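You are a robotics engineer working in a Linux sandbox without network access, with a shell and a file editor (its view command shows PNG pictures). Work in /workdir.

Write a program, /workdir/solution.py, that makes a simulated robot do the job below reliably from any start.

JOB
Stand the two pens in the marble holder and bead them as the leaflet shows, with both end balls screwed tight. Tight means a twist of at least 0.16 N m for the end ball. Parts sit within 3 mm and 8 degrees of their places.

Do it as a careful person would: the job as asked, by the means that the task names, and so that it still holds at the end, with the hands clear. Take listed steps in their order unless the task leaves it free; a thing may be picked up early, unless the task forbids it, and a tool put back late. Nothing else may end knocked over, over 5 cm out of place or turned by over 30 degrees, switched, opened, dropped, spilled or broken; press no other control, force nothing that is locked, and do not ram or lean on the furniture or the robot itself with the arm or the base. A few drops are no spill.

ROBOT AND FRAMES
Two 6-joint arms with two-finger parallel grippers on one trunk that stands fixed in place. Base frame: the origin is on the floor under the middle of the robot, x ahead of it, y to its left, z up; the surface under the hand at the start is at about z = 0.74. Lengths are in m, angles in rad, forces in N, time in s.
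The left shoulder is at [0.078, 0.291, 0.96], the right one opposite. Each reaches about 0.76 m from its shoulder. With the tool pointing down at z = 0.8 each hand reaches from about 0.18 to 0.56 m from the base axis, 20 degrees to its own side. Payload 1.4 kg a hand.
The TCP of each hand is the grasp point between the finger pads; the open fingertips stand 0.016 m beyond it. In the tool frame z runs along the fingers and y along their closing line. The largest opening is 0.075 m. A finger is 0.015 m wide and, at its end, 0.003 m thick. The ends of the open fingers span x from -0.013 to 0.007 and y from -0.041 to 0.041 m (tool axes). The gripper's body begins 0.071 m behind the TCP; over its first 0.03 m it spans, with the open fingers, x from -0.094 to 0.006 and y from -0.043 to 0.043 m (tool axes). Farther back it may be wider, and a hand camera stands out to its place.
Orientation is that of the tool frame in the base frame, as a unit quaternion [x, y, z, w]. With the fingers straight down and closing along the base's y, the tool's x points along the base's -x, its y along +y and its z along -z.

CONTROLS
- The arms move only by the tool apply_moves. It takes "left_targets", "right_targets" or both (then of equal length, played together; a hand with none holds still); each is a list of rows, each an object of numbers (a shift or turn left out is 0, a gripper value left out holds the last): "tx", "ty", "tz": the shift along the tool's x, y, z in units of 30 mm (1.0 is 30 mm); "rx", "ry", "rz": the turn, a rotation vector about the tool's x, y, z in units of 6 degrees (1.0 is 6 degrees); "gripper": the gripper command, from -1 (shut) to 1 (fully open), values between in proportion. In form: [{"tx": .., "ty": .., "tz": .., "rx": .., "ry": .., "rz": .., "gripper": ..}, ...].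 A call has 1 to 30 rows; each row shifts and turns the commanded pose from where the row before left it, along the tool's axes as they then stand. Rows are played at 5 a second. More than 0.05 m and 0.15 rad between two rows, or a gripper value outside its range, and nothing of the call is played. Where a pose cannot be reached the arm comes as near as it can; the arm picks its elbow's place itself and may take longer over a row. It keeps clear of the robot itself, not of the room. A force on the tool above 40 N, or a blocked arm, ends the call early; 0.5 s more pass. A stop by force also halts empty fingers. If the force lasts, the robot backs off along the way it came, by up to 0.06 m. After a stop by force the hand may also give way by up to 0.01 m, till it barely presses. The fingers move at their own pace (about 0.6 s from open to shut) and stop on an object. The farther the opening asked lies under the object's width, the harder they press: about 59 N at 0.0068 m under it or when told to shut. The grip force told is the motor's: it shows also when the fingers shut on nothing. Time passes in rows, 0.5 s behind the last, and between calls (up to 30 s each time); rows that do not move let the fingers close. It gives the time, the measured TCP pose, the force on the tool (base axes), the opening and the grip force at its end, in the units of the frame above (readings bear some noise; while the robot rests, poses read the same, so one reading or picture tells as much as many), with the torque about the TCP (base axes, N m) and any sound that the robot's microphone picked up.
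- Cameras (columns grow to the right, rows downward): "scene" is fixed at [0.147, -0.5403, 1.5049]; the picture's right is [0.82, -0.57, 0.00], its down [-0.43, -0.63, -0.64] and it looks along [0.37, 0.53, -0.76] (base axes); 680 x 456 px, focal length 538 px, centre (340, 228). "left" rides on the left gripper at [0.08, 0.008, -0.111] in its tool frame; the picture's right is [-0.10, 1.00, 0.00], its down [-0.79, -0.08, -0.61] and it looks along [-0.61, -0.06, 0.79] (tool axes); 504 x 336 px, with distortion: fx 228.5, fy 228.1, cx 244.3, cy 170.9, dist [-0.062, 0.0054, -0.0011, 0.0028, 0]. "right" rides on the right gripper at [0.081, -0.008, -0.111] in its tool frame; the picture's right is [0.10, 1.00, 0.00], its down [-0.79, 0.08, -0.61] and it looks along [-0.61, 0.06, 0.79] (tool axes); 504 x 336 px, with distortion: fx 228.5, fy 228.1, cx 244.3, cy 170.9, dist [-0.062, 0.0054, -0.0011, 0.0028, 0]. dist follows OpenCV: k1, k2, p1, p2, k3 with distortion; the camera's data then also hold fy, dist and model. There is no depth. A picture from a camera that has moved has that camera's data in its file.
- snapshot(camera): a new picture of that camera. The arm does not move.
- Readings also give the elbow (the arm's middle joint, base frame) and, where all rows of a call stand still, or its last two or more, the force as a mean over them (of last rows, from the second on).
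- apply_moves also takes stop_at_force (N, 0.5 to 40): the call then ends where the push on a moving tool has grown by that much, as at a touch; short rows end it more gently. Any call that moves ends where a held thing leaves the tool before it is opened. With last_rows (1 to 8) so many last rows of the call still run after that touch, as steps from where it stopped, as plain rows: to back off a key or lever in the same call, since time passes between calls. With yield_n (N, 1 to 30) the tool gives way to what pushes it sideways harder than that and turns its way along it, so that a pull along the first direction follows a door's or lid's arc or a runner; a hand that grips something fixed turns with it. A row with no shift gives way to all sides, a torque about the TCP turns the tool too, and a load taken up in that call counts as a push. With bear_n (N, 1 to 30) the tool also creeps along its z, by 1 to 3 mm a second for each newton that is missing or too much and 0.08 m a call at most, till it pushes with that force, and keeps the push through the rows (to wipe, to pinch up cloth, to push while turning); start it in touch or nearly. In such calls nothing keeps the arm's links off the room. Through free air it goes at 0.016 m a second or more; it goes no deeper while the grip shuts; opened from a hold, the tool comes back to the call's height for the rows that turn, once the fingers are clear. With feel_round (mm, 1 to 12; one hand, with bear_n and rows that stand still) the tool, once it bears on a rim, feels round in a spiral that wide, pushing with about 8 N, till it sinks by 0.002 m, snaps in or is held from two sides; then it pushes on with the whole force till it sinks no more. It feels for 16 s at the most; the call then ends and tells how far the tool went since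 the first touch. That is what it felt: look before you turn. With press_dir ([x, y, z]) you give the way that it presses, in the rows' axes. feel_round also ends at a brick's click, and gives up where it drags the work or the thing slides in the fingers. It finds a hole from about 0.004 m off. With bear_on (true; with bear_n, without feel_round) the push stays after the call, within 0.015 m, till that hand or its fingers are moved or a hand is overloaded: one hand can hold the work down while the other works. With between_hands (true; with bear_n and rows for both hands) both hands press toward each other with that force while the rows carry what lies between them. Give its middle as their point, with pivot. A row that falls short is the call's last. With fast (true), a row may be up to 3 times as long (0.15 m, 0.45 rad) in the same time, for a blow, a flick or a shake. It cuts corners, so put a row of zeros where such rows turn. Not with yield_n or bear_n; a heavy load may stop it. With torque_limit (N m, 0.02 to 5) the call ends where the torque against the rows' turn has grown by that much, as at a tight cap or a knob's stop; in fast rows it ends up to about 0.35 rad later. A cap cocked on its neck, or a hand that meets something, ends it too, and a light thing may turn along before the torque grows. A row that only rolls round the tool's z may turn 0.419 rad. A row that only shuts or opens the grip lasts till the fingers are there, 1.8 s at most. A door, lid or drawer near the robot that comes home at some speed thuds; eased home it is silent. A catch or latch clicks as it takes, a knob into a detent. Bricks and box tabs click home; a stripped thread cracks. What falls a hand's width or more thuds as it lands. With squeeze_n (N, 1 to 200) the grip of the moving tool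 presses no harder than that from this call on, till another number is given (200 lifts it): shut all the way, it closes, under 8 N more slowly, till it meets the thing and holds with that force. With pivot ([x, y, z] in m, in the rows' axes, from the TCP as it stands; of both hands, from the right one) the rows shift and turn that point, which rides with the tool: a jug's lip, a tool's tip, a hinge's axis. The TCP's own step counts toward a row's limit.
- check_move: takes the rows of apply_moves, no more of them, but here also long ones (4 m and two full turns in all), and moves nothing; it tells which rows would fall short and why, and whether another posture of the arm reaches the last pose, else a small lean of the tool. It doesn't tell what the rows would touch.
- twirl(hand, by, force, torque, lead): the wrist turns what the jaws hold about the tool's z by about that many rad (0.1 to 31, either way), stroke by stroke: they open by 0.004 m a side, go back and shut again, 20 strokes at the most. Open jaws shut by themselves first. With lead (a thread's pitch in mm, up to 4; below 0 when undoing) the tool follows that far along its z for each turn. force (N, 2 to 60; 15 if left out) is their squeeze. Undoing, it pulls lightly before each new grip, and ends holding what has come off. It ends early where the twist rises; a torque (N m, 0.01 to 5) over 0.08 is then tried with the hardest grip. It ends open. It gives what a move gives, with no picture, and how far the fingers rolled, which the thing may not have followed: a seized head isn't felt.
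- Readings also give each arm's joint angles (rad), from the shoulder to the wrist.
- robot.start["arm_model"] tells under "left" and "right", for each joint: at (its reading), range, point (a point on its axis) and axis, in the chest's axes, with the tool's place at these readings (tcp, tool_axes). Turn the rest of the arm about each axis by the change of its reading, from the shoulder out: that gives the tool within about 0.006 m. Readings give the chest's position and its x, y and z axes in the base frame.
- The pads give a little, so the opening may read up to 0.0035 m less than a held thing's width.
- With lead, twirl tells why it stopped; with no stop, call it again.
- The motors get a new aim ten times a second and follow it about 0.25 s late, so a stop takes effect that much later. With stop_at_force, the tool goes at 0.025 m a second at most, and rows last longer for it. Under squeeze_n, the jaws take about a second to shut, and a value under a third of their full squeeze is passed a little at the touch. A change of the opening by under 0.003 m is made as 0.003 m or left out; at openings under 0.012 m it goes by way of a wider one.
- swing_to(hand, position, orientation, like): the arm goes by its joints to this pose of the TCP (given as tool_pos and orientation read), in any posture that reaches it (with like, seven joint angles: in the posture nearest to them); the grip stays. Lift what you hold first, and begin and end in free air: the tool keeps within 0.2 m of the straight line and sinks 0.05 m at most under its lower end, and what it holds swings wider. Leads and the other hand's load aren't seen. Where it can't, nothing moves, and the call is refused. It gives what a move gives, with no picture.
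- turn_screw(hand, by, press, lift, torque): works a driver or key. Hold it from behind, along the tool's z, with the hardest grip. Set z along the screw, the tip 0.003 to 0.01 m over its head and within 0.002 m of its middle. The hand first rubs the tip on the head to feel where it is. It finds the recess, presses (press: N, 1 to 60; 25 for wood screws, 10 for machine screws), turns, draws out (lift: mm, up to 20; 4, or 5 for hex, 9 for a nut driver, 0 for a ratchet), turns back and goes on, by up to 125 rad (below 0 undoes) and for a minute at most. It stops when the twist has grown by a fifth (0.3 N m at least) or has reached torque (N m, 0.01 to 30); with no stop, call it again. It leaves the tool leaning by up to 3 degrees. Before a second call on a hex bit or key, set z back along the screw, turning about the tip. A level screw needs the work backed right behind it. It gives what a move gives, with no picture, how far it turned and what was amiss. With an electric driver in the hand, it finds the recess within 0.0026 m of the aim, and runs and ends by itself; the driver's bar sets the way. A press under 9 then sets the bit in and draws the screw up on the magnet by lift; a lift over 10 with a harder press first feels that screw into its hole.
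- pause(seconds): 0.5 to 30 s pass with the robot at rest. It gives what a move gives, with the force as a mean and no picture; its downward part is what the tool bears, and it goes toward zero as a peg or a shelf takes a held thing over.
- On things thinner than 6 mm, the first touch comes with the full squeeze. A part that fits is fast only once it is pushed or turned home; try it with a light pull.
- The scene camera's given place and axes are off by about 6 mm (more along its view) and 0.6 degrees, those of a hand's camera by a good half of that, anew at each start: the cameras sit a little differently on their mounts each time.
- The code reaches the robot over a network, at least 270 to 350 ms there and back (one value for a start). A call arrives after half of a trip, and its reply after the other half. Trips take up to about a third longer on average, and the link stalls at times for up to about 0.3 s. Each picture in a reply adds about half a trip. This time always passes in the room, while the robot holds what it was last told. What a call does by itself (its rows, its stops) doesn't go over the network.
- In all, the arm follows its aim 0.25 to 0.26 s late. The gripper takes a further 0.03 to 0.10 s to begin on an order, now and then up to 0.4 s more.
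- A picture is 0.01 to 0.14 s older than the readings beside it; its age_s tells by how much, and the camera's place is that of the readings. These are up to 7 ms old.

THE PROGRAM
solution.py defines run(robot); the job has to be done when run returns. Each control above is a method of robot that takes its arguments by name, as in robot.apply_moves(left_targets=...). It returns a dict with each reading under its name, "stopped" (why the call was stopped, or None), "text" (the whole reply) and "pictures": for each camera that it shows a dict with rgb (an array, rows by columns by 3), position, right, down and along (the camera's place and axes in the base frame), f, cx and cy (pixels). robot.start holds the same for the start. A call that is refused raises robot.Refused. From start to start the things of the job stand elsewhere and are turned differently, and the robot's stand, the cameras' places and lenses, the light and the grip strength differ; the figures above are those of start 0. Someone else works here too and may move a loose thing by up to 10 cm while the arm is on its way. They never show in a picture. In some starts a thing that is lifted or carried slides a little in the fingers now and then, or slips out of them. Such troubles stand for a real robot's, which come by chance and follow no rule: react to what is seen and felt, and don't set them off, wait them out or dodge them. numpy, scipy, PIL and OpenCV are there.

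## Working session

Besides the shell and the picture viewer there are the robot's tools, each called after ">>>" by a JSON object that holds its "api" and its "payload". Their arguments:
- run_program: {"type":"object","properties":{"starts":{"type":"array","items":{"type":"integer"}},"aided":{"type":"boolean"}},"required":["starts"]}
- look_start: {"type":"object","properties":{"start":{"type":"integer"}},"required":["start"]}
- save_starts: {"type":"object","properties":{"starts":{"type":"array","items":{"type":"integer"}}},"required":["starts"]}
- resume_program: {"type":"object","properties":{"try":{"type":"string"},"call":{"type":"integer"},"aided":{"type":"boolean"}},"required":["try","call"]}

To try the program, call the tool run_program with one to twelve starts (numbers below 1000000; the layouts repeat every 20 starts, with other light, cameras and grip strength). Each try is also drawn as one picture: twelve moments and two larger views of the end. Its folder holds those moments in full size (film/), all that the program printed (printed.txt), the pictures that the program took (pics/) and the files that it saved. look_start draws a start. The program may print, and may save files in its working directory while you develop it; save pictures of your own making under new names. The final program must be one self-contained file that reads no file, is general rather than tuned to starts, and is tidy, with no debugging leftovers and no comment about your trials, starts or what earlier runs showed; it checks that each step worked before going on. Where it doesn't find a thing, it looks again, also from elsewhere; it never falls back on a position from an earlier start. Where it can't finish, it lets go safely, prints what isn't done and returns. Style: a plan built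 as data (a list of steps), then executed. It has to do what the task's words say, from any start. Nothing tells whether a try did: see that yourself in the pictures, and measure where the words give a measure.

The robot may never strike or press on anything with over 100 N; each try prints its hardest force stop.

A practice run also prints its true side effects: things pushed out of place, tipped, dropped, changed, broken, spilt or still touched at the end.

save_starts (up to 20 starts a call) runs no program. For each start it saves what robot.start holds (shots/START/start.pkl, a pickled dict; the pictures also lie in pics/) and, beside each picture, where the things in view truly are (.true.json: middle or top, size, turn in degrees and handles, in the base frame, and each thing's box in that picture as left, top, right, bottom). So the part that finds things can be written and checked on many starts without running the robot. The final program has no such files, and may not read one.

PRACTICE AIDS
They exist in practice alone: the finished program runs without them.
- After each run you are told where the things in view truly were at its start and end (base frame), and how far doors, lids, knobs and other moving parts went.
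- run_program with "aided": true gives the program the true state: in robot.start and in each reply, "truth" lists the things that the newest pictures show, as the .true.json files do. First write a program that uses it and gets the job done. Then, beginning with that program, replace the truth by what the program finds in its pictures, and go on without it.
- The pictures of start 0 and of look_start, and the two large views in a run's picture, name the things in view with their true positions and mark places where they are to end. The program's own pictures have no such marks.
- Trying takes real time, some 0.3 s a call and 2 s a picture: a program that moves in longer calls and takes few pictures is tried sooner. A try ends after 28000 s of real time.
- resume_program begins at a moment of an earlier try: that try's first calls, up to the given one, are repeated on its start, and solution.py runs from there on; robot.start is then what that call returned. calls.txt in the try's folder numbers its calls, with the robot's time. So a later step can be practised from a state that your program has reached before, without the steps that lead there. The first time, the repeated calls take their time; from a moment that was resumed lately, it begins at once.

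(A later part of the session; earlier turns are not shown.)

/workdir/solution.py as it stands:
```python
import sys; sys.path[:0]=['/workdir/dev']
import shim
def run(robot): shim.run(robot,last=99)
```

View /workdir/tmp/a.png

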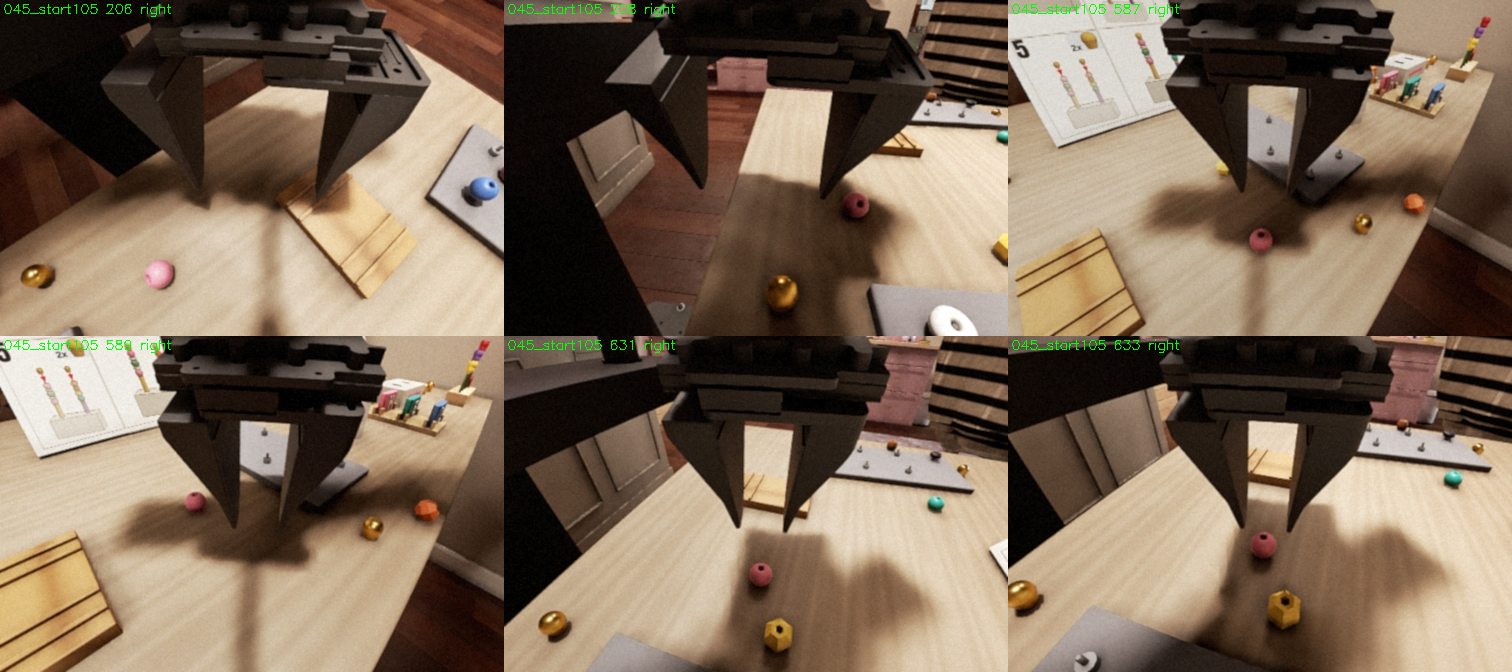

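```bash
cd /workdir; ls; ls dev; wc -l src/*.py dev/src/*.py 2>/dev/null; cat dev/go.sh
```

```text
dev
pics
runs
shots
solution.py
src
start0
tmp
__pycache__
aik.py
build.py
cal0.py
cal_0.pkl
cal_14.pkl
cal_15.pkl
cal_7.pkl
choose.py
ck.py
collect.py
data.py
devlog.py
ed.py
fake.py
fing.py
go.sh
gt.py
hyst.py
last.py
lib.py
mont.py
pics.py
probe.py
probe2.py
prog.py
replay.py
selfc.py
selfc2.py
shim.py
showlog.py
survey0.py
sv.py
sweep.py
t1.py
t10.py
t11.py
t12.py
t13.py
t14.py
t15.py
t16.py
t17.py
t18.py
t19.py
t2.py
t20.py
t21.py
t22.py
t23.py
t24.py
t25.py
t26.py
t27.py
t28.py
t29.py
t3.py
t30.py
t31.py
t32.py
t33.py
t34.py
t35.py
t36.py
t37.py
t38.py
t39.py
t4.py
t40.py
t41.py
t42.py
t43.py
t44.py
t5.py
t6.py
t7.py
t8.py
tips.py
tr.py
tt.py
xb.py
xb2.py
   473 src/p1_core.py
   174 src/p2a_view.py
   128 src/p2b_maps.py
    97 src/p3_calib.py
   563 src/p4_scene.py
   370 src/p5_plan.py
   210 src/p6_look.py
   396 src/p7_hands.py
   180 src/p8_job.py
  2591 total
#!/bin/bash
# builds the program; go.sh [arguments for shim.run]
cd /workdir/dev; python3 -c "import build; build.module()" || exit 1
cat > /workdir/solution.py <<F
import sys; sys.path[:0]=['/workdir/dev']
import shim
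def run(robot): shim.run(robot,$1)
F
```

```bash
cd /workdir; cat src/p1_core.py
```

```text
"""Stand two pens in the marble holder, bead them as the leaflet shows and screw on the end balls.

The arms' readings are several degrees off, so the program first surveys the table with both hand
cameras and fits the arms' errors and the places of the parts to those pictures. It then works
through PLAN. Every step looks again before it acts, checks its result and is repeated if need be.
"""
import itertools
from contextlib import contextmanager
from dataclasses import dataclass, field, replace
from functools import cached_property

import cv2
import numpy as np
from scipy.optimize import linear_sum_assignment
from scipy.spatial.transform import Rotation

cv2.setNumThreads(1)


class Trouble(Exception):
    """A step could not be done, or did not have the effect that it should have."""


# ----------------------------------------------------------------------------------------------
# Geometry
# ----------------------------------------------------------------------------------------------

TABLE = 0.74
UP = np.array([0.0, 0.0, 1.0])


def dot(a, b):
    return np.einsum("...i,...i", a, b)


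def norm(v):
    return np.sqrt(dot(v, v))


def unit(v):
    return v / np.maximum(norm(v), 1e-12)[..., None]


def largest(v):
    return np.maximum(np.maximum(v[..., 0], v[..., 1]), v[..., 2])


def level(angle):
    """The horizontal unit vector with this heading."""
    return np.stack([np.cos(angle), np.sin(angle), np.zeros_like(angle)], -1)


def heading_of(v):
    return np.arctan2(v[..., 1], v[..., 0])


def turn(vector):
    """Rotation matrices from rotation vectors."""
    vector = np.asarray(vector, float)
    return Rotation.from_rotvec(vector.reshape(-1, 3)).as_matrix().reshape(vector.shape + (3,))


def turn_vector(matrix):
    return Rotation.from_matrix(matrix).as_rotvec()


def attitude(heading, pitch, roll=0.0):
    """Tool axes (columns), from radians. All zero is fingers down; pitch tips them ahead."""
    heading, pitch, roll = (np.asarray(a, float)[..., None]
                            for a in np.broadcast_arrays(heading, pitch, roll))
    ahead = level(heading[..., 0])
    left = np.cross(UP, ahead)
    side = np.cos(roll) * left + np.sin(roll) * UP
    down = np.sin(roll) * left - np.cos(roll) * UP
    z = np.cos(pitch) * down + np.sin(pitch) * ahead
    return np.stack([np.cross(side, z), side, z], -1)


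def frame_along(z):
    """Some axes (columns) whose third one is z."""
    x = unit(np.cross(z, [1.0, 0.0, 0.0] if abs(z[2]) > 0.7 else UP))
    return np.stack([x, np.cross(z, x), z], -1)


def grid(*values):
    """All combinations of the given values, as one flat array for each argument."""
    return [a.ravel() for a in np.meshgrid(*values, indexing="ij")]


def degrees_from(first, last, step):
    return np.radians(np.arange(first, last + 1e-6, step))


@dataclass(eq=False)
class Box:
    """An obstacle: a box with rounded edges, which makes it a ball or a rod if it is thin."""
    middle: np.ndarray
    half: tuple
    axes: np.ndarray = field(default_factory=lambda: np.eye(3))
    radius: float = 0.0

    def distance(self, points):
        beyond = np.abs((points - self.middle) @ self.axes) - self.half
        return norm(np.maximum(beyond, 0)) + np.minimum(largest(beyond), 0) - self.radius

    def hides(self, eye, points):
        """Whether the box lies between the eye and the points."""
        start, way = (eye - self.middle) @ self.axes, (points - eye) @ self.axes + 1e-9
        half = np.copysign(np.add(self.half, self.radius), way)
        enter, leave = largest((-half - start) / way), -largest((start - half) / way)
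        return (enter < leave) & (enter < 1) & (leave > 0)


# ----------------------------------------------------------------------------------------------
# Arms
# ----------------------------------------------------------------------------------------------

SHOULDER_OUT, UPPER_ARM, FOREARM, FOREARM_BEND, WRIST = 0.02, 0.26407, 0.25226, 0.24004, 0.074
TCP_FROM_WRIST = np.array([0.04403, 0.0, 0.16636])
JOINTS = [0, 1, 3, 4, 5, 6]
MID_POSTURE = np.array([0.5, 0.2, 1.8, 0.9, 1.57, 0.0])
FULLY_OPEN = 0.075
ROBOT_STAND = Box(np.array([-0.1, 0.0, 0.81]), (0.258, 0.6, 0.048))

# The hand as balls in the tool frame: x, z and radius for a finger; x, y, z and radius for the rest.
FINGER_BALLS = np.array([
    [0.003, 0.014, 0.002], [-0.005, 0.014, 0.002],
    [0.002, 0.005, 0.003], [-0.005, 0.005, 0.003], [-0.012, 0.005, 0.003],
    [0.001, -0.006, 0.004], [-0.010, -0.006, 0.004], [-0.020, -0.006, 0.004],
    [0.000, -0.018, 0.005], [-0.015, -0.018, 0.005], [-0.029, -0.018, 0.005],
    [-0.003, -0.034, 0.009], [-0.022, -0.034, 0.008], [-0.042, -0.036, 0.007],
    [-0.008, -0.056, 0.014], [-0.035, -0.056, 0.013], [-0.060, -0.052, 0.011],
    [-0.084, -0.056, 0.010]])
PALM_BALLS = np.array(
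    [[x, y, -0.086, 0.019] for x in (-0.011, -0.044, -0.077) for y in (-0.026, 0.0, 0.026)]
    + [[-0.044, 0, -0.125, 0.036], [-0.044, 0, -0.166, 0.042],
       [0.022, 0, -0.112, 0.010], [0.052, 0, -0.116, 0.012], [0.083, 0, -0.122, 0.017]])
LINK_RADIUS = 0.047

# What the readings leave out, as slices of an arm's error vector, and how large each part may be.
OFFSET, SAG, GAIN = slice(0, 6), slice(6, 12), slice(12, 18)
BASE_TURN, BASE_SHIFT, LENS_TURN, LENS_SHIFT = (slice(i, i + 3) for i in (18, 21, 24, 27))
ERROR_SPREAD = np.r_[[0.02] * 3, [0.05] * 3, [0.003] * 3, [0.015] * 3, [0.012] * 6,
                     [0.015] * 3, [0.008] * 3, [0.005] * 3, [0.0005] * 3]


class Arm:
    """One arm: its kinematics, the errors of its readings and its present state.

    Joint vectors are always as read. Poses are true ones unless their name says 'read'.
    """

    def __init__(self, name, start):
        self.name = name
        self.side = 1 if name == "right" else -1
        self.base = np.array([0.06, -0.3 * self.side, 0.96])
        self.low, self.high = np.array(start["arm_model"][name]["range"])[JOINTS].T
        self.error = np.zeros(len(ERROR_SPREAD))
        self.expected_error = np.zeros(len(ERROR_SPREAD))
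        self.table_tone = np.zeros(3, np.float32)
        self.load = np.zeros((0, 4))
        self.mounts = []
        self.read(start)
        self.aim = self.q.copy()
        self.note_mount(start["pictures"][name])

    def read(self, reply):
        """Take over the readings of a reply."""
        axes = self.chain(np.array(reply[f"{self.name}_joint angles"])[JOINTS])[1]
        self.q = self.solve(np.array(reply[f"{self.name}_tool_pos"]), axes)[0]
        self.width = reply[f"{self.name}_gripper_width"]
        self.squeeze = reply[f"{self.name}_grasp_force"]
        self.force = np.array(reply[f"{self.name}_wrist_force"])
        self.torque = np.array(reply[f"{self.name}_wrist_torque"])

    def note_mount(self, picture):
        """Average where the pictures' data put the camera in the tool frame."""
        point, axes = self.chain(self.q)[:2]
        lens = np.stack([picture[key] for key in ("right", "down", "along")], -1)
        self.mounts.append(np.r_[axes.T @ (picture["position"] - point), turn_vector(axes.T @ lens)])
        mean = np.mean(self.mounts, 0)
        self.mount_read = mean[:3], turn(mean[3:])

    def chain(self, q):
        """Forward kinematics: the TCP, the tool's axes, and each joint's point and axis."""
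        q = np.asarray(q, float)
        out = level(self.side * q[..., 0])
        across = np.cross(UP, out)

        def link(angle):
            return np.sin(angle)[..., None] * out + np.cos(angle)[..., None] * UP

        tilt = q[..., 1:4].sum(-1)
        shoulder = self.base + SHOULDER_OUT * out
        elbow = shoulder + UPPER_ARM * link(q[..., 1])
        knuckle = elbow + FOREARM * link(q[..., 1] + q[..., 2] - FOREARM_BEND)
        wrist = knuckle + WRIST * link(tilt)
        swing, spin = self.side * (np.pi / 2 - q[..., 4:5]), self.side * q[..., 5:6]
        hinge = link(tilt + np.pi / 2)
        z = np.cos(swing) * link(tilt) + np.sin(swing) * across
        x = np.cos(spin) * hinge + np.sin(spin) * np.cross(z, hinge)
        axes = np.stack([x, np.cross(z, x), z], -1)
        points = np.stack([self.base + 0 * out, shoulder, elbow, knuckle, wrist, wrist], -2)
        pivots = np.stack([self.side * UP + 0 * out, across, across, across,
                           self.side * hinge, self.side * z], -2)
        return wrist + axes @ TCP_FROM_WRIST, axes, points, pivots

    def solve(self, point, axes):
        """Inverse kinematics: the joints, and how far (rad) they stay from their limits."""
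        wrist = point - axes @ TCP_FROM_WRIST - self.base
        bearing = heading_of(wrist)
        out = level(bearing)
        x, y, z = np.moveaxis(np.broadcast_to(axes, wrist.shape + (3,)), -1, 0)
        tilt = np.arctan2(dot(z, out), z[..., 2]) % (2 * np.pi)
        far = norm(wrist[..., :2]) - SHOULDER_OUT - WRIST * np.sin(tilt)
        high = wrist[..., 2] - WRIST * np.cos(tilt)
        cosine = (far**2 + high**2 - UPPER_ARM**2 - FOREARM**2) / (2 * UPPER_ARM * FOREARM)
        bend = np.arccos(np.clip(cosine, -1, 1))
        lift = np.arctan2(far, high) - np.arctan2(FOREARM * np.sin(bend),
                                                  UPPER_ARM + FOREARM * np.cos(bend))
        hinge = np.cos(tilt)[..., None] * out - np.sin(tilt)[..., None] * UP
        swing = np.arcsin(np.clip(dot(z, np.cross(UP, out)), -1, 1))
        q = np.stack([self.side * bearing, lift, bend + FOREARM_BEND,
                      tilt - lift - bend - FOREARM_BEND, np.pi / 2 - self.side * swing,
                      self.side * np.arctan2(-dot(y, hinge), dot(x, hinge))], -1)
        slack = np.minimum(np.minimum(q - self.low, self.high - q).min(-1), bend - 0.25)
        return q, np.minimum(slack, 1.3 - np.abs(swing))

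    def error_terms(self, q):
        """What the offset, the sag and the gain of each joint are multiplied by."""
        tcp, _, points, pivots = self.chain(q)
        shoulder, elbow, knuckle, wrist = (points[..., i, :] for i in (1, 2, 3, 4))
        masses = [((shoulder + elbow) / 2, 1.4, 2), ((elbow + knuckle) / 2, 1.0, 3),
                  ((knuckle + wrist) / 2, 0.45, 4), (wrist, 0.4, 5), (0.6 * wrist + 0.4 * tcp, 0.7, 6)]
        weight = sum(-9.81 * mass * (np.arange(6) < carried_by)
                     * np.cross(pivots, middle[..., None, :] - points)[..., 2]
                     for middle, mass, carried_by in masses)
        return np.stack([np.ones_like(weight), weight, q - MID_POSTURE], -2)

    def joint_error(self, q):
        return (self.error_terms(q) * self.error[:GAIN.stop].reshape(3, 6)).sum(-2)

    def true_chain(self, q):
        """Like chain, but where the arm truly is at these readings."""
        tcp, axes, points, pivots = self.chain(q + self.joint_error(q))
        skew, base = turn(self.error[BASE_TURN]), self.base + self.error[BASE_SHIFT]
        return ((tcp - self.base) @ skew.T + base, skew @ axes,
                (points - self.base) @ skew.T + base, pivots @ skew.T)

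    def pose(self, q=None):
        return self.true_chain(self.q if q is None else q)[:2]

    def joints_for(self, point, axes):
        """The readings that put the tool at a true pose, and their distance from the limits."""
        skew = turn(self.error[BASE_TURN])
        true, slack = self.solve((point - self.base - self.error[BASE_SHIFT]) @ skew + self.base,
                                 skew.T @ axes)
        q = true - self.joint_error(true - self.joint_error(true))
        room = np.minimum(np.minimum(q - self.low, self.high - q).min(-1),
                          q[..., 2] - FOREARM_BEND - 0.25)
        return q, np.minimum(room, slack + 0.1)

    def mount(self):
        """The camera's true place and axes in the tool frame."""
        point, axes = self.mount_read
        skew = turn(self.error[LENS_TURN])
        return skew @ point + self.error[LENS_SHIFT], skew @ axes

    def camera(self, q):
        tcp, axes = self.pose(q)
        point, lens = self.mount()
        return tcp + axes @ point, axes @ lens

    def sight(self, q, rays, points):
        """By how much (rad) the rays of pictures taken at q miss these points, and how that
        changes with the points and with the arm's errors."""
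        tcp, axes, joints, pivots = self.true_chain(q)
        shift, lens = self.mount()
        reach = points - tcp - axes @ shift
        first = unit(np.cross(rays, [0.0, 1.0, 0.0]))
        across = np.stack([first, np.cross(rays, first)], -2) @ np.swapaxes(axes @ lens, -1, -2)
        by_point = across / norm(reach)[:, None, None]
        by_joint = np.cross(pivots, points[:, None] - joints)[:, None] * self.error_terms(q)[..., None]
        fixed, tool = np.broadcast_to(np.eye(3), axes.shape), np.swapaxes(axes, -1, -2)
        moves = np.concatenate([by_joint.reshape(len(points), -1, 3),
                                np.cross(fixed, (points - self.base)[:, None]), fixed,
                                np.cross(tool, (points - tcp)[:, None]), tool], 1)
        return dot(by_point, reach[:, None]), by_point, -by_point @ np.swapaxes(moves, -1, -2)

    def hand_balls(self, width):
        """The hand and its load as rows of x, y, z (tool frame) and radius."""
        x, z, radius = FINGER_BALLS.T
        fingers = [np.stack([x, sign * (width / 2 + radius), z, radius], -1) for sign in (-1, 1)]
        return np.vstack(fingers + [PALM_BALLS, self.load])

    def balls(self, chain, width):
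        """Middles and radii of balls that fill the hand and the forearm, hand first."""
        tcp, axes, points, _ = chain
        hand = self.hand_balls(width)
        share = np.linspace(0, 1, 5)[:, None]
        forearm = points[..., 3:4, :] * (1 - share) + points[..., 2:3, :] * share
        middles = tcp[..., None, :] + hand[:, :3] @ np.swapaxes(axes, -1, -2)
        return np.concatenate([middles, forearm], -2), np.r_[hand[:, 3], [LINK_RADIUS] * 5]

    def self_clearance(self, q, width, other, other_q=None, other_width=None):
        """Room (m) to the stand, to the own upper arm and to the other arm.

        The robot itself goes by the readings, so the hands' bodies also keep apart as read.
        """
        chain = self.chain(q)
        middles, radii = self.balls(chain, width)
        room = (ROBOT_STAND.distance(middles) - radii).min(-1) - 0.005
        hand, shoulder = middles[..., :-5, :], chain[2][..., 1:2, :]
        for start, way in ((shoulder, chain[2][..., 2:3, :] - shoulder), (self.base, -0.1 * UP)):
            share = np.clip(dot(hand - start, way) / dot(way, way), 0, 1)[..., None]
            room = np.minimum(room, (norm(hand - start - share * way) - radii[:-5]).min(-1) - 0.065)
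        other_q = other.q if other_q is None else other_q
        for ours, chain, first in ((middles, other.chain(other_q), 2 * len(FINGER_BALLS)),
                                   (self.balls(self.true_chain(q), width)[0], other.true_chain(other_q), 0)):
            theirs, their_radii = (part[first:] for part in other.balls(chain, other_width or other.width))
            ours = ours[..., first:, :]
            squares = dot(ours, ours)[..., None] + dot(theirs, theirs) - 2 * ours @ theirs.T
            gaps = np.sqrt(np.maximum(squares, 0)) - radii[first:, None] - their_radii
            margins = np.where(radii[first:, None] + their_radii > 0.025, 0.008, 0.002)
            room = np.minimum(room, (gaps - margins).min((-1, -2)))
        return room

    def clearance(self, q, width, obstacles):
        """Room (m) to the table and the obstacles, less a margin that grows away from the tips."""
        middles, radii = self.balls(self.true_chain(q), width)
        reach = norm(self.hand_balls(0)[:, :3] - [0, 0, 0.014])
        radii = radii + np.r_[np.minimum(0.04 * reach, 0.006), [0.01] * 5]
        room = (middles[..., 2] - TABLE - radii).min(-1)
        flat, size = middles.reshape(-1, 3), np.tile(radii, room.size)
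        gaps = np.full(len(flat), np.inf)
        for box in obstacles:
            extent = np.abs(box.axes) @ box.half + box.radius + 0.03
            near = np.flatnonzero(flat[:, 2] - size < box.middle[2] + extent[2])
            near = near[(np.abs(flat[near, :2] - box.middle[:2]) < extent[:2] + size[near, None]).all(-1)]
            gaps[near] = np.minimum(gaps[near], box.distance(flat[near]) - size[near])
        return np.minimum(np.minimum(room, 0.03), gaps.reshape(middles.shape[:-1]).min(-1))


# ----------------------------------------------------------------------------------------------
# Motion
# ----------------------------------------------------------------------------------------------

ROW_KEYS = ("tx", "ty", "tz", "rx", "ry", "rz")
ROW_UNITS = np.r_[[0.03] * 3, [np.radians(6)] * 3]
FAST, STEADY, SLOW, CREEP = 1.0, 0.6, 0.25, 0.05


class Motion:
    """Drives the arms along paths that are given in joint readings."""

    def __init__(self, robot):
        self.robot = robot
        self.arms = [Arm(name, robot.start) for name in ("left", "right")]

    def other(self, arm):
        return self.arms[arm is self.arms[0]]

    def call(self, control, **arguments):
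        try:
            reply = getattr(self.robot, control)(**arguments)
        except self.robot.Refused as refusal:
            raise Trouble(f"the robot refused {control}: {refusal}") from None
        for arm in self.arms:
            arm.read(reply)
        return reply

    @staticmethod
    def rows(arm, path, pace):
        """Rows that shift the arm's aim as the path runs, easing out at its end."""
        fine = np.vstack([np.linspace(a, b, int(np.abs(b - a).max() / 0.02) + 2)[:-1]
                          for a, b in zip(path, path[1:])] + [path[-1]])
        tcp, axes = arm.chain(fine)[:2]
        swing = norm(turn_vector(np.swapaxes(axes[:-1], 1, 2) @ axes[1:]))
        cost = np.max([norm(np.diff(tcp, axis=0)) / 0.036, swing / 0.115,
                       np.abs(np.diff(fine, axis=0)).max(1) / 0.15], 0) / pace
        spent = np.r_[0, np.cumsum(cost + 1e-9)]
        brake = 0.25 * (spent[-1] > 1)
        marks = np.r_[np.linspace(0, spent[-1] - brake, int(spent[-1] - brake) + 2), [spent[-1]] * bool(brake)]
        aims = np.stack([np.interp(marks, spent, joint) for joint in fine.T], -1) + arm.aim - path[0]
        tcp, axes = arm.chain(aims)[:2]
        back = np.swapaxes(axes[:-1], 1, 2)
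        steps = np.c_[dot(back, np.diff(tcp, axis=0)[:, None]), turn_vector(back @ axes[1:])] / ROW_UNITS
        arm.aim = aims[-1]
        return [dict(zip(ROW_KEYS, step)) for step in steps.tolist()]

    def follow(self, arm, path, pace=STEADY, start=None, **limits):
        """Move along a path of joints. Stop at a limit of force or torque, and tell if it did."""
        rows = self.rows(arm, np.vstack([arm.q if start is None else start, path]), pace)
        limits = {name: value for name, value in limits.items() if value}
        for first in range(0, len(rows), 30):
            reply = self.call("apply_moves", **{f"{arm.name}_targets": rows[first:first + 30]}, **limits)
            short = "out of reach" in reply["text"]
            if reply["stopped"] or short:
                note("stopped", reply["stopped"])
                arm.aim = arm.q.copy()
                if limits and not short:
                    return True
                raise Trouble(f"the {arm.name} arm stopped: {reply['stopped'] or 'out of reach'}")
        return False

    def slide(self, arm, point, axes=None, pace=SLOW, touch=None):
        """Move the tool along a straight line."""
        begin, old = arm.pose()
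        swing = np.zeros(3) if axes is None else turn_vector(axes @ old.T)
        count = int(max(norm(point - begin) / 0.01, norm(swing) / 0.08)) + 1
        share = np.arange(1, count + 1)[:, None] / count
        path, slack = arm.joints_for(begin + share * (point - begin), turn(share * swing) @ old)
        if slack.min() < 0:
            raise Trouble(f"the {arm.name} arm cannot reach along the line")
        return self.follow(arm, path, pace, stop_at_force=touch)

    def settle(self, arm, point, tolerance=0.0005):
        """Nudge the tool till the readings put it at a point. Its height matters less."""
        for _ in range(6):
            tcp = arm.pose()[0]
            if norm((point - tcp) * [1, 1, 0.5]) < tolerance:
                break
            self.slide(arm, tcp + (0.7 if norm(point - tcp) < 0.003 else 1) * (point - tcp))

    def grip(self, arm, width, squeeze=200):
        row = {"gripper": 2 * width / FULLY_OPEN - 1}
        self.call("apply_moves", **{f"{arm.name}_targets": [row]}, squeeze_n=squeeze)

    def room(self, arm, q, obstacles, width=None):
        width = arm.width if width is None else width
        return np.minimum(arm.clearance(q, width, obstacles),
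                          arm.self_clearance(q, width, self.other(arm)))

    @staticmethod
    def retreats(arm, q):
        """Postures above and behind the given one, drawn in or out if the arm needs it."""
        point, axes = arm.pose(q)
        ways = np.array([[0.04, 0], [0.09, 0], [0.15, 0], [0, 0.07], [0.08, 0.1]]) @ [UP, -axes[:, 2]]
        inward = np.array([0, 0.03, -0.03, 0.06, 0.1])[:, None] * unit((arm.base - point) * [1, 1, 0])
        options, slack = arm.joints_for(point + ways[:, None] + inward, axes)
        return [row[np.argmax(able)] for row, able in zip(options, slack > 0.05) if able.any()] or [q]

    def route(self, arm, goal, obstacles):
        """A path of joints to the goal that keeps well clear of everything, or the next best, or None."""
        ends = self.room(arm, np.array([arm.q, goal]), obstacles)
        chance, tight = np.random.default_rng(0), []
        first, last = self.retreats(arm, arm.q), self.retreats(arm, goal)
        vias = [[]] + [[q] for q in first + last] + [[a, b] for a in first for b in last]
        vias.sort(key=lambda via: norm(np.diff([arm.q] + via + [goal], axis=0)).sum())
        vias += [[chance.choice(first), np.clip((arm.q + goal) / 2 + chance.normal([0, -0.3, 0, 0, 0, 0], 0.3),
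                                                arm.low + 0.3, arm.high - 0.3), chance.choice(last)]
                 for _ in range(40)]
        for via in vias:
            stops = [arm.q] + via + [goal]
            path = np.vstack([np.linspace(a, b, int(np.abs(b - a).max() / 0.025) + 2)[1:]
                              for a, b in zip(stops, stops[1:])])
            gone = np.cumsum(norm(np.diff(arm.chain(np.vstack([arm.q, path]))[0], axis=0)))
            wanted = np.minimum(ends[0] + 0.15 * gone, ends[1] + 0.15 * (gone[-1] - gone)) - 0.002
            room = self.room(arm, path, obstacles)
            lack = (np.minimum(wanted, 0.013) - room).max()
            if lack <= 0:
                return path
            if (room > np.minimum(wanted - 0.002, 0.004)).all():
                tight.append((lack + 0.01 * gone[-1], path))
        return min(tight, key=lambda option: option[0], default=(0, None))[1]

    def travel(self, arm, goal, obstacles, pace=FAST):
        path = self.route(arm, goal, obstacles)
        if path is None:
            raise Trouble(f"the {arm.name} arm has no clear way")
        self.follow(arm, path, pace)
```

```bash
cd /workdir; cat src/p2a_view.py src/p2b_maps.py src/p3_calib.py
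```

```text
# ----------------------------------------------------------------------------------------------
# Pictures
# ----------------------------------------------------------------------------------------------

# In the tool frame, with y counted from the pad: a finger's corners, and its outline in the picture.
FINGER_CORNERS = np.array([[0.006, 0.003, 0.016], [0.006, 0, 0.016], [-0.007, 0, 0.016],
                           [0.006, 0.027, -0.052], [0.006, 0.027, -0.08], [0.006, 0, -0.08],
                           [-0.03, 0, -0.02], [-0.09, 0, -0.06]])
PALM_CORNERS = np.array([[0.006, y, z] for y in (-0.05, 0.05) for z in (-0.06, -0.11)])
FINGER_OUTLINE = np.array([[5.2, 23.6, -49.0], [5.2, 8.4, -11.3], [5.2, 3.8, 15.0], [5.2, 2.6, 16.6],
                           [-4.5, 0, 14.5], [-15.2, 0, 0.7], [-36.2, 0, -31.3]]) / 1000

PIXEL = 1 / 228

# Log colours to redness, blueness and lightness. Lightness counts less, as shadows change it.
TO_TONE = np.array([[1, -1, 0], [0, -1, 1], [0.12, 0.16, 0.07]], np.float32)


def climb(score, start, steps, rounds=5, first=2):
    """The best point of a vectorised score, and its value, searched on ever finer grids."""
    best, steps = np.array(start, float), np.array(steps, float)
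    for reach in [first] + [2 if len(steps) < 4 else 1] * rounds:
        options = best + np.stack(grid(*[np.arange(-reach, reach + 1)] * len(steps)), -1) * steps
        values = np.concatenate([score(part) for part in np.array_split(options, len(options) // 300 + 1)])
        best, steps = options[np.argmax(values)], steps * (0.4 if len(steps) < 4 else 0.65)
    return best, values.max()


def circle(count):
    return level(np.arange(count) * 2 * np.pi / count)


def pick_pixels(image, pixels):
    """The image's values at these pixel positions; zero outside it."""
    flat = np.zeros(((pixels.size // 2048 + 1) * 1024, 2), np.float32)
    flat[:pixels.size // 2] = pixels.reshape(-1, 2)
    values = cv2.remap(image, flat.reshape(-1, 1024, 2), None, cv2.INTER_LINEAR)
    values = values.reshape((-1,) + image.shape[2:])[:pixels.size // 2]
    return values.reshape(pixels.shape[:-1] + image.shape[2:])


class View:
    """A picture from a hand camera, with the readings at which it was taken."""

    def __init__(self, arm, other, picture):
        self.arm, self.q, self.width = arm, arm.q.copy(), arm.width
        middles, radii = other.balls(other.true_chain(other.q), other.width)
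        load = np.arange(len(other.load)) + 2 * len(FINGER_BALLS) + len(PALM_BALLS)
        self.other_arm = np.delete(middles, load, 0), np.delete(radii, load)
        self.rgb = np.ascontiguousarray(picture["rgb"], np.uint8)
        self.focal = np.array([picture["f"], picture["fy"]], np.float32)
        self.middle = np.array([picture["cx"], picture["cy"]], np.float32)
        self.distortion = [float(k) for k in picture["dist"]]
        self.place()

    def place(self):
        self.eye, self.axes = self.arm.camera(self.q)

    def pixels(self, local):
        """Pixel positions of points given in the camera's own frame."""
        x, y, z = np.moveaxis(local.astype(np.float32), -1, 0)
        behind = z < 0.3 * (np.abs(x) + np.abs(y))
        z = np.where(behind, np.float32(1), z)
        x, y = np.where(behind, np.float32(3), x / z), y / z
        k1, k2, p1, p2, k3 = self.distortion
        r2 = x * x + y * y
        scale = 1 + r2 * (k1 + r2 * (k2 + r2 * k3)) + 2 * (p1 * y + p2 * x)
        return np.stack([x * scale + p2 * r2, y * scale + p1 * r2], -1) * self.focal + self.middle

    def project(self, points):
        return self.pixels((points - self.eye) @ self.axes)

    def ray_to(self, points):
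        return unit((points - self.eye) @ self.axes)

    @cached_property
    def open_area(self):
        """1 where the own hand leaves the picture free, else 0."""
        point, lens = self.arm.mount()
        area = np.ones(self.rgb.shape[:2], np.uint8)
        finger = FINGER_CORNERS + [0, self.width / 2, 0]
        for corners in (finger, finger * [1, -1, 1], PALM_CORNERS):
            outline = self.pixels((corners - point) @ lens).round().astype(np.int32)
            cv2.fillConvexPoly(area, cv2.convexHull(outline), 0)
        return cv2.erode(area, np.ones((3, 3), np.uint8), borderValue=0)

    @cached_property
    def clear_area(self):
        """Like open_area, but also without the other arm."""
        area = self.open_area.copy()
        middles, radii = self.other_arm
        rims = middles[:, None] + 1.2 * radii[:, None, None] * (circle(8) @ self.axes.T)
        for rim in rims[(((rims - self.eye) @ self.axes)[..., 2] > 0.4 * norm(rims - self.eye)).all(-1)]:
            cv2.fillConvexPoly(area, cv2.convexHull(self.project(rim).round().astype(np.int32)), 0)
        return area

    def shows(self, points, screens=()):
        """Which points are in the picture and hidden neither by an arm nor by one of the boxes."""
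        seen = np.array(pick_pixels(self.clear_area, self.project(points)) > 0)
        for box in screens:
            seen[seen.copy()] = ~box.hides(self.eye, points[seen])
        return seen

    def tones(self, blur):
        """The picture in tones, counted from that of the table."""
        tones = np.log(self.rgb + np.float32(16)) @ TO_TONE.T - self.arm.table_tone
        return cv2.GaussianBlur(tones, (0, 0), blur)

    @cached_property
    def sharp(self):
        return self.tones(0.6)

    def forget(self):
        """Drop the picture itself; the readings stay for the calibration."""
        for name in ("rgb", "open_area", "clear_area", "sharp"):
            self.__dict__.pop(name, None)


def fit_mount(views):
    """How far the camera sits from its given place, told by the outline of the open fingers."""
    view = views[0]
    point, lens = view.arm.mount_read
    share = np.linspace(0.05, 0.95, 10)[:, None]
    edges, outward = [], []
    for side in (1, -1):
        corners = (FINGER_OUTLINE + [0, view.width / 2, 0]) * [1, side, 1] - point
        for a, b in zip(corners, corners[1:]):
            along = unit(view.pixels(b @ lens) - view.pixels(a @ lens))
            edges += list(a + share * (b - a))
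            outward += [side * along[::-1] * [-1, 1]] * len(share)
    backdrop = np.percentile([v.rgb.mean(-1) for v in views], 70, axis=0).astype(np.float32)
    shift = np.zeros(3)
    for blur, step, reach in ((3.0, 0.002, 7), (1.0, 0.0005, 3)):
        slope = np.dstack(np.gradient(cv2.GaussianBlur(backdrop, (0, 0), blur))[::-1])
        shift = climb(lambda shifts: dot(pick_pixels(slope, view.pixels((edges - shifts[:, None]) @ lens)),
                                         outward).mean(-1), shift, [step] * 3, 3, reach)[0]
    return shift


def edge_score(view, points, normals, gap=1.0, weights=1.0, paired=False):
    """How sharply the tone changes across an outline, given as points and normals in space.

    If its two halves are paired as the sides of something long, the weaker side counts for both.
    """
    rays = points - view.eye
    across = normals - rays * (dot(normals, rays) / dot(rays, rays))[..., None]
    across = unit(across) * (norm(rays) * PIXEL * gap)[..., None]
    inner, outer = (pick_pixels(view.sharp, view.project(points + way)) for way in (-across, across))
    step = norm(inner - outer)
    if paired:
        step = 0.2 * step + 0.8 * np.minimum(step, np.roll(step, step.shape[-1] // 2, -1))
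    return (weights * step / (step + 0.2)).mean(-1)


def solid_outline(profile, axis, toward, count=32):
    """The outline of a small convex solid of revolution seen from a direction, about its middle."""
    ways = circle(count) @ frame_along(toward).T
    along = (axis @ ways.T)[..., None]
    support = (along * profile[:, 0] + np.sqrt(np.maximum(1 - along**2, 0)) * profile[:, 1]).max(-1)
    reach = support[..., None, :] / np.maximum(ways @ ways.T, 1e-3)
    return reach.min(-1)[..., None] * ways, ways[reach.argmin(-1)]


def measure(view, middle, outline, search, weights=1.0):
    """Shift an outline across the line of sight to where it fits best. Gives that place and the fit."""
    points, normals = outline
    across = frame_along(unit(view.eye - middle))[:, :2].T
    step = 0.7 * PIXEL * norm(view.eye - middle)
    shift, fit = climb(lambda shifts: edge_score(
        view, middle + (shifts @ across)[:, None] + points, normals, weights=weights),
        [0, 0], [step, step], 2, int(search / step) + 1)
    return middle + shift @ across, fit


# ----------------------------------------------------------------------------------------------
# Maps of the table
# ----------------------------------------------------------------------------------------------

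WORK_AREA = np.array([[0.10, -0.56], [0.80, 0.44]])
CELL = 0.002


def area_grid(height, area=WORK_AREA, spacing=CELL):
    """Points (rows along x, columns along y) that cover an area at one height."""
    x, y = np.meshgrid(*(np.arange(low, high, spacing) for low, high in area.T), indexing="ij")
    return np.stack([x, y, np.full_like(x, height)], -1)


def table_tone(views):
    """The tone that the table has in one camera's pictures."""
    points = area_grid(TABLE, np.array([[0.22, -0.36], [0.48, 0.28]]), 0.01)
    return np.median(np.vstack([pick_pixels(view.tones(1.5), view.project(points))[view.shows(points)]
                                for view in views]), 0)


def tone_map(views, points, screens=()):
    """The median tone that the pictures show at the points; that of the table where none does."""
    layers = np.full((len(views),) + points.shape, np.nan, np.float32)
    for layer, view in zip(layers, views):
        seen = view.shows(points, screens) & (unit(view.eye - points)[..., 2] > 0.3)
        tones = pick_pixels(view.tones(0.8), view.project(points[seen]))
        wood = tones[norm(tones[:, :2]) < 0.07, 2]
        layer[seen] = tones - [0, 0, np.median(wood) if len(wood) > 500 else 0]
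    middle = np.isfinite(layers).sum(0) // 2
    layers.sort(0)
    return np.nan_to_num(np.take_along_axis(layers, middle[None], 0)[0])


def likeness(tones, tone, spread):
    return np.exp(-0.5 * norm((tones - np.float32(tone)) / np.float32(spread))**2)


def matches(evidence, points, template, yaws, count=1):
    """The best places, with yaw and score, for a template of weighted rectangles (x, y, half x, half y)."""
    reach = max(np.hypot(abs(x) + half_x, abs(y) + half_y) for _, x, y, half_x, half_y in template)
    steps = np.arange(-int(reach / CELL) - 1, int(reach / CELL) + 2) * CELL
    offsets = np.stack(np.meshgrid(steps, steps, [0], indexing="ij"), -1)[:, :, 0]
    scores, best_yaws = np.full(evidence.shape, -9, np.float32), np.zeros(evidence.shape)
    for yaw in yaws:
        local, kernel = (offsets @ turn(yaw * UP))[..., :2], 0
        for weight, *middle, half_x, half_y in template:
            cover = np.clip(([half_x, half_y] - np.abs(local - middle)) / CELL + 0.5, 0, 1).prod(-1)
            kernel = kernel + weight * cover / cover.sum()
        response = cv2.filter2D(np.float32(evidence), -1, np.float32(kernel), borderType=cv2.BORDER_CONSTANT)
        best_yaws[response > scores] = yaw
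        scores = np.maximum(scores, response)
    found = scores == cv2.dilate(scores, np.ones((21, 21), np.uint8))
    order = np.argsort(-scores[found])[:count]
    return list(zip(points[found][order], best_yaws[found][order], scores[found][order]))


def patches(mask, points, least):
    """The points of each connected patch of a mask that is larger than an area."""
    _, labels, sizes, _ = cv2.connectedComponentsWithStats(np.uint8(mask))
    return [np.float32(points[labels == label, :2])
            for label in 1 + np.flatnonzero(sizes[1:, cv2.CC_STAT_AREA] * CELL**2 > least)]


def smoothed(mask, operation, span):
    return cv2.morphologyEx(np.uint8(mask), operation, cv2.getStructuringElement(cv2.MORPH_ELLIPSE, (span, span)))


def frame_template(half_x, half_y, rim):
    """A template for a rectangle that differs from a rim round it."""
    return ([(1.0, 0, 0, half_x, half_y)]
            + [(-0.25, side * (half_x + rim), 0, rim, half_y) for side in (1, -1)]
            + [(-0.25, 0, side * (half_y + rim), half_x, rim) for side in (1, -1)])


def blob_map(view, points, screens=()):
    """For a grid of points: which are in sight, how much a ball of a bead's size there stands out
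    from all round it, and its tone, with the lightness counted from that of its surroundings."""
    seen = (view.shows(points, screens) & (unit(view.eye - points)[..., 2] > 0.42)
            & (norm(view.eye - points) < 0.6))
    strength, tone = np.zeros(seen.shape, np.float32), np.zeros(points.shape, np.float32)
    if not seen.any():
        return seen, strength, tone
    local = ((points[seen] - view.eye) @ view.axes).astype(np.float32)
    side = unit(np.cross(local, np.float32([0, 1, 0])))
    middle, tones = view.pixels(local), view.tones(0.9)
    right, below = (view.pixels(local + 0.001 * way) - middle for way in (side, unit(np.cross(local, side))))

    def ring(image, millimetres, count):
        return np.array([pick_pixels(image, middle + millimetres * (float(x) * right + float(y) * below))
                         for x, y, _ in circle(count)])

    inside, around = ring(tones, 5, 6), ring(tones, 13, 12)
    mean = inside.mean(0)
    strength[seen] = np.sort(norm(around - mean), 0)[:4].mean(0) - norm(inside - mean).mean(0)
    mean[:, 2] -= np.median(around[..., 2], 0)
    tone[seen] = mean
    seen[seen.copy()] = ring(view.clear_area, 10, 8).min(0) > 0
    return seen, strength * seen, tone


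def peaks(image, least, span):
    """Where an image, smoothed, is above a level and the highest within a span of cells."""
    image = cv2.GaussianBlur(np.float32(image), (0, 0), 0.8)
    return (image == cv2.dilate(image, np.ones((span, span), np.uint8))) & (image > least)


def find_blobs(view):
    """The rays, tones and strengths of the clear blobs in one picture."""
    points = area_grid(0.752)
    _, strength, tone = blob_map(view, points)
    found = peaks(strength, 0.11, 11)
    return view.ray_to(points[found]), tone[found], strength[found]


def shared_blobs(views, points, screens):
    """The places, tones and strengths of the blobs on which the pictures agree."""
    count, total, tones = 0, 0, 0
    for view in views:
        seen, strength, tone = blob_map(view, points, screens)
        weight = seen * np.minimum(1, 0.33 / norm(view.eye - points))**2
        count, total = count + weight, total + weight * strength
        tones = tones + (weight * (np.maximum(strength, 0) + 1e-4))[..., None] * np.dstack([tone, seen])
    strength = total / (count + 0.5)
    found = peaks(strength, 0.02, 11)
    return points[found], tones[found, :3] / (tones[found, 3:] + 1e-9), strength[found]


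# ----------------------------------------------------------------------------------------------
# Calibration
# ----------------------------------------------------------------------------------------------


@dataclass(eq=False)
class Mark:
    """A point of the scene that pictures are tied to, with where it is expected and how surely."""
    place: np.ndarray
    expected: np.ndarray
    spread: tuple
    sightings: list = field(default_factory=list)


class Calibration:
    """Fits the arms' errors and the places of the marks to everything that has been sighted."""

    def __init__(self, arms):
        self.arms = arms
        self.views = []
        self.marks = []
        self.size = 2 * len(ERROR_SPREAD)

    def sight(self, views, rays, points):
        """Arm.sight for rays from pictures of both arms."""
        miss, by_point = np.zeros((len(rays), 2)), np.zeros((len(rays), 2, 3))
        by_error = np.zeros((len(rays), 2, 2, len(ERROR_SPREAD)))
        for i, arm in enumerate(self.arms):
            own = np.array([view.arm is arm for view in views])
            if own.any():
                miss[own], by_point[own], by_error[own, :, i] = arm.sight(
                    np.array([view.q for view in views])[own], rays[own], points[own])
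        return miss, by_point, by_error.reshape(len(rays), 2, -1)

    def correct(self, matrix, slope):
        """One Gauss-Newton step. The first unknowns are the errors; the steps of the others are returned."""
        spread = np.tile(ERROR_SPREAD, 2)
        matrix[:self.size, :self.size] += np.diag(spread**-2)
        slope[:self.size] += np.concatenate([a.error - a.expected_error for a in self.arms]) / spread**2
        step = -np.linalg.solve(matrix, slope)
        for arm, part in zip(self.arms, np.split(step[:self.size], 2)):
            arm.error += part
        for view in self.views:
            view.place()
        return step[self.size:]

    def bootstrap(self, views):
        """Draw blobs of like tone from different pictures together, and make marks of them."""
        found = [(view, *blob) for view in views for blob in zip(*find_blobs(view))]
        owners, rays, tones, strengths = (np.array(column) for column in zip(*found))
        trust = np.minimum(strengths, 0.3)**2
        alike = (np.exp(-(norm((tones[:, None] - tones) * [1, 1, 0.5]) / 0.25)**2)
                 * np.sqrt(np.outer(trust, trust)) / 0.09 * (owners[:, None] != owners))
        for radius in np.geomspace(0.035, 0.003, 25):
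            ways = np.array([view.axes @ ray for view, ray in zip(owners, rays)])
            eyes = np.array([view.eye for view in owners])
            ground = eyes + ways * ((0.752 - eyes[:, 2]) / ways[:, 2])[:, None]
            _, by_point, by_error = self.sight(owners, rays, ground)
            moves = -np.linalg.solve(by_point[..., :2], by_error)
            pull = alike * np.exp(-0.5 * (norm(ground[:, None] - ground) / radius)**2)
            shared = pull / np.sqrt(np.outer(pull.sum(1) + 1, pull.sum(1) + 1))
            web = (np.diag(shared.sum(1)) - shared) / radius**2
            self.correct(sum(moves[:, k].T @ web @ moves[:, k] for k in (0, 1)),
                         sum(moves[:, k].T @ web @ ground[:, k] for k in (0, 1)))
        free = np.ones(len(ground), bool)
        for seed in np.argsort(-pull.sum(1)):
            group = np.flatnonzero(free & (alike[seed] > 0.03) & (norm(ground - ground[seed]) < 0.007))
            if free[seed] and len(group) >= 3:
                group = np.r_[seed, group]
                free[norm(ground - ground[seed]) < 0.012] = False
                place = ground[group].mean(0)
                self.marks.append(Mark(place, place, (0.03, 0.03, 0.008),
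                                       [(owners[i], rays[i], 1.0) for i in group[1:]]))
        return self.adjust(6)

    def adjust(self, rounds=2):
        """Bundle adjustment, robust to wrong sightings. Returns the median miss in pixels."""
        index, views, rays, spread = (np.array(column) for column in zip(*(
            (i, *sighting) for i, mark in enumerate(self.marks) for sighting in mark.sightings)))
        expected = np.array([mark.expected for mark in self.marks])
        firmness = np.ravel([mark.spread for mark in self.marks])**-2
        for _ in range(rounds):
            places = np.array([mark.place for mark in self.marks])
            miss, by_point, by_error = self.sight(views, rays, places[index])
            by_marks = np.zeros((len(rays), 2, len(places), 3))
            by_marks[np.arange(len(rays)), :, index] = by_point
            weight = 1 / np.hypot(spread * PIXEL, norm(miss) / 1.5)
            rows = np.dstack([by_error, by_marks.reshape(len(rays), 2, -1)]) * weight[:, None, None]
            rows = rows.reshape(2 * len(rays), -1)
            matrix, slope = rows.T @ rows, rows.T @ (miss * weight[:, None]).ravel()
            matrix[self.size:, self.size:] += np.diag(firmness)
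            slope[self.size:] += (places - expected).ravel() * firmness
            for mark, step in zip(self.marks, self.correct(matrix, slope).reshape(-1, 3)):
                mark.place = mark.place + step
        return np.median(norm(miss)) / PIXEL
```

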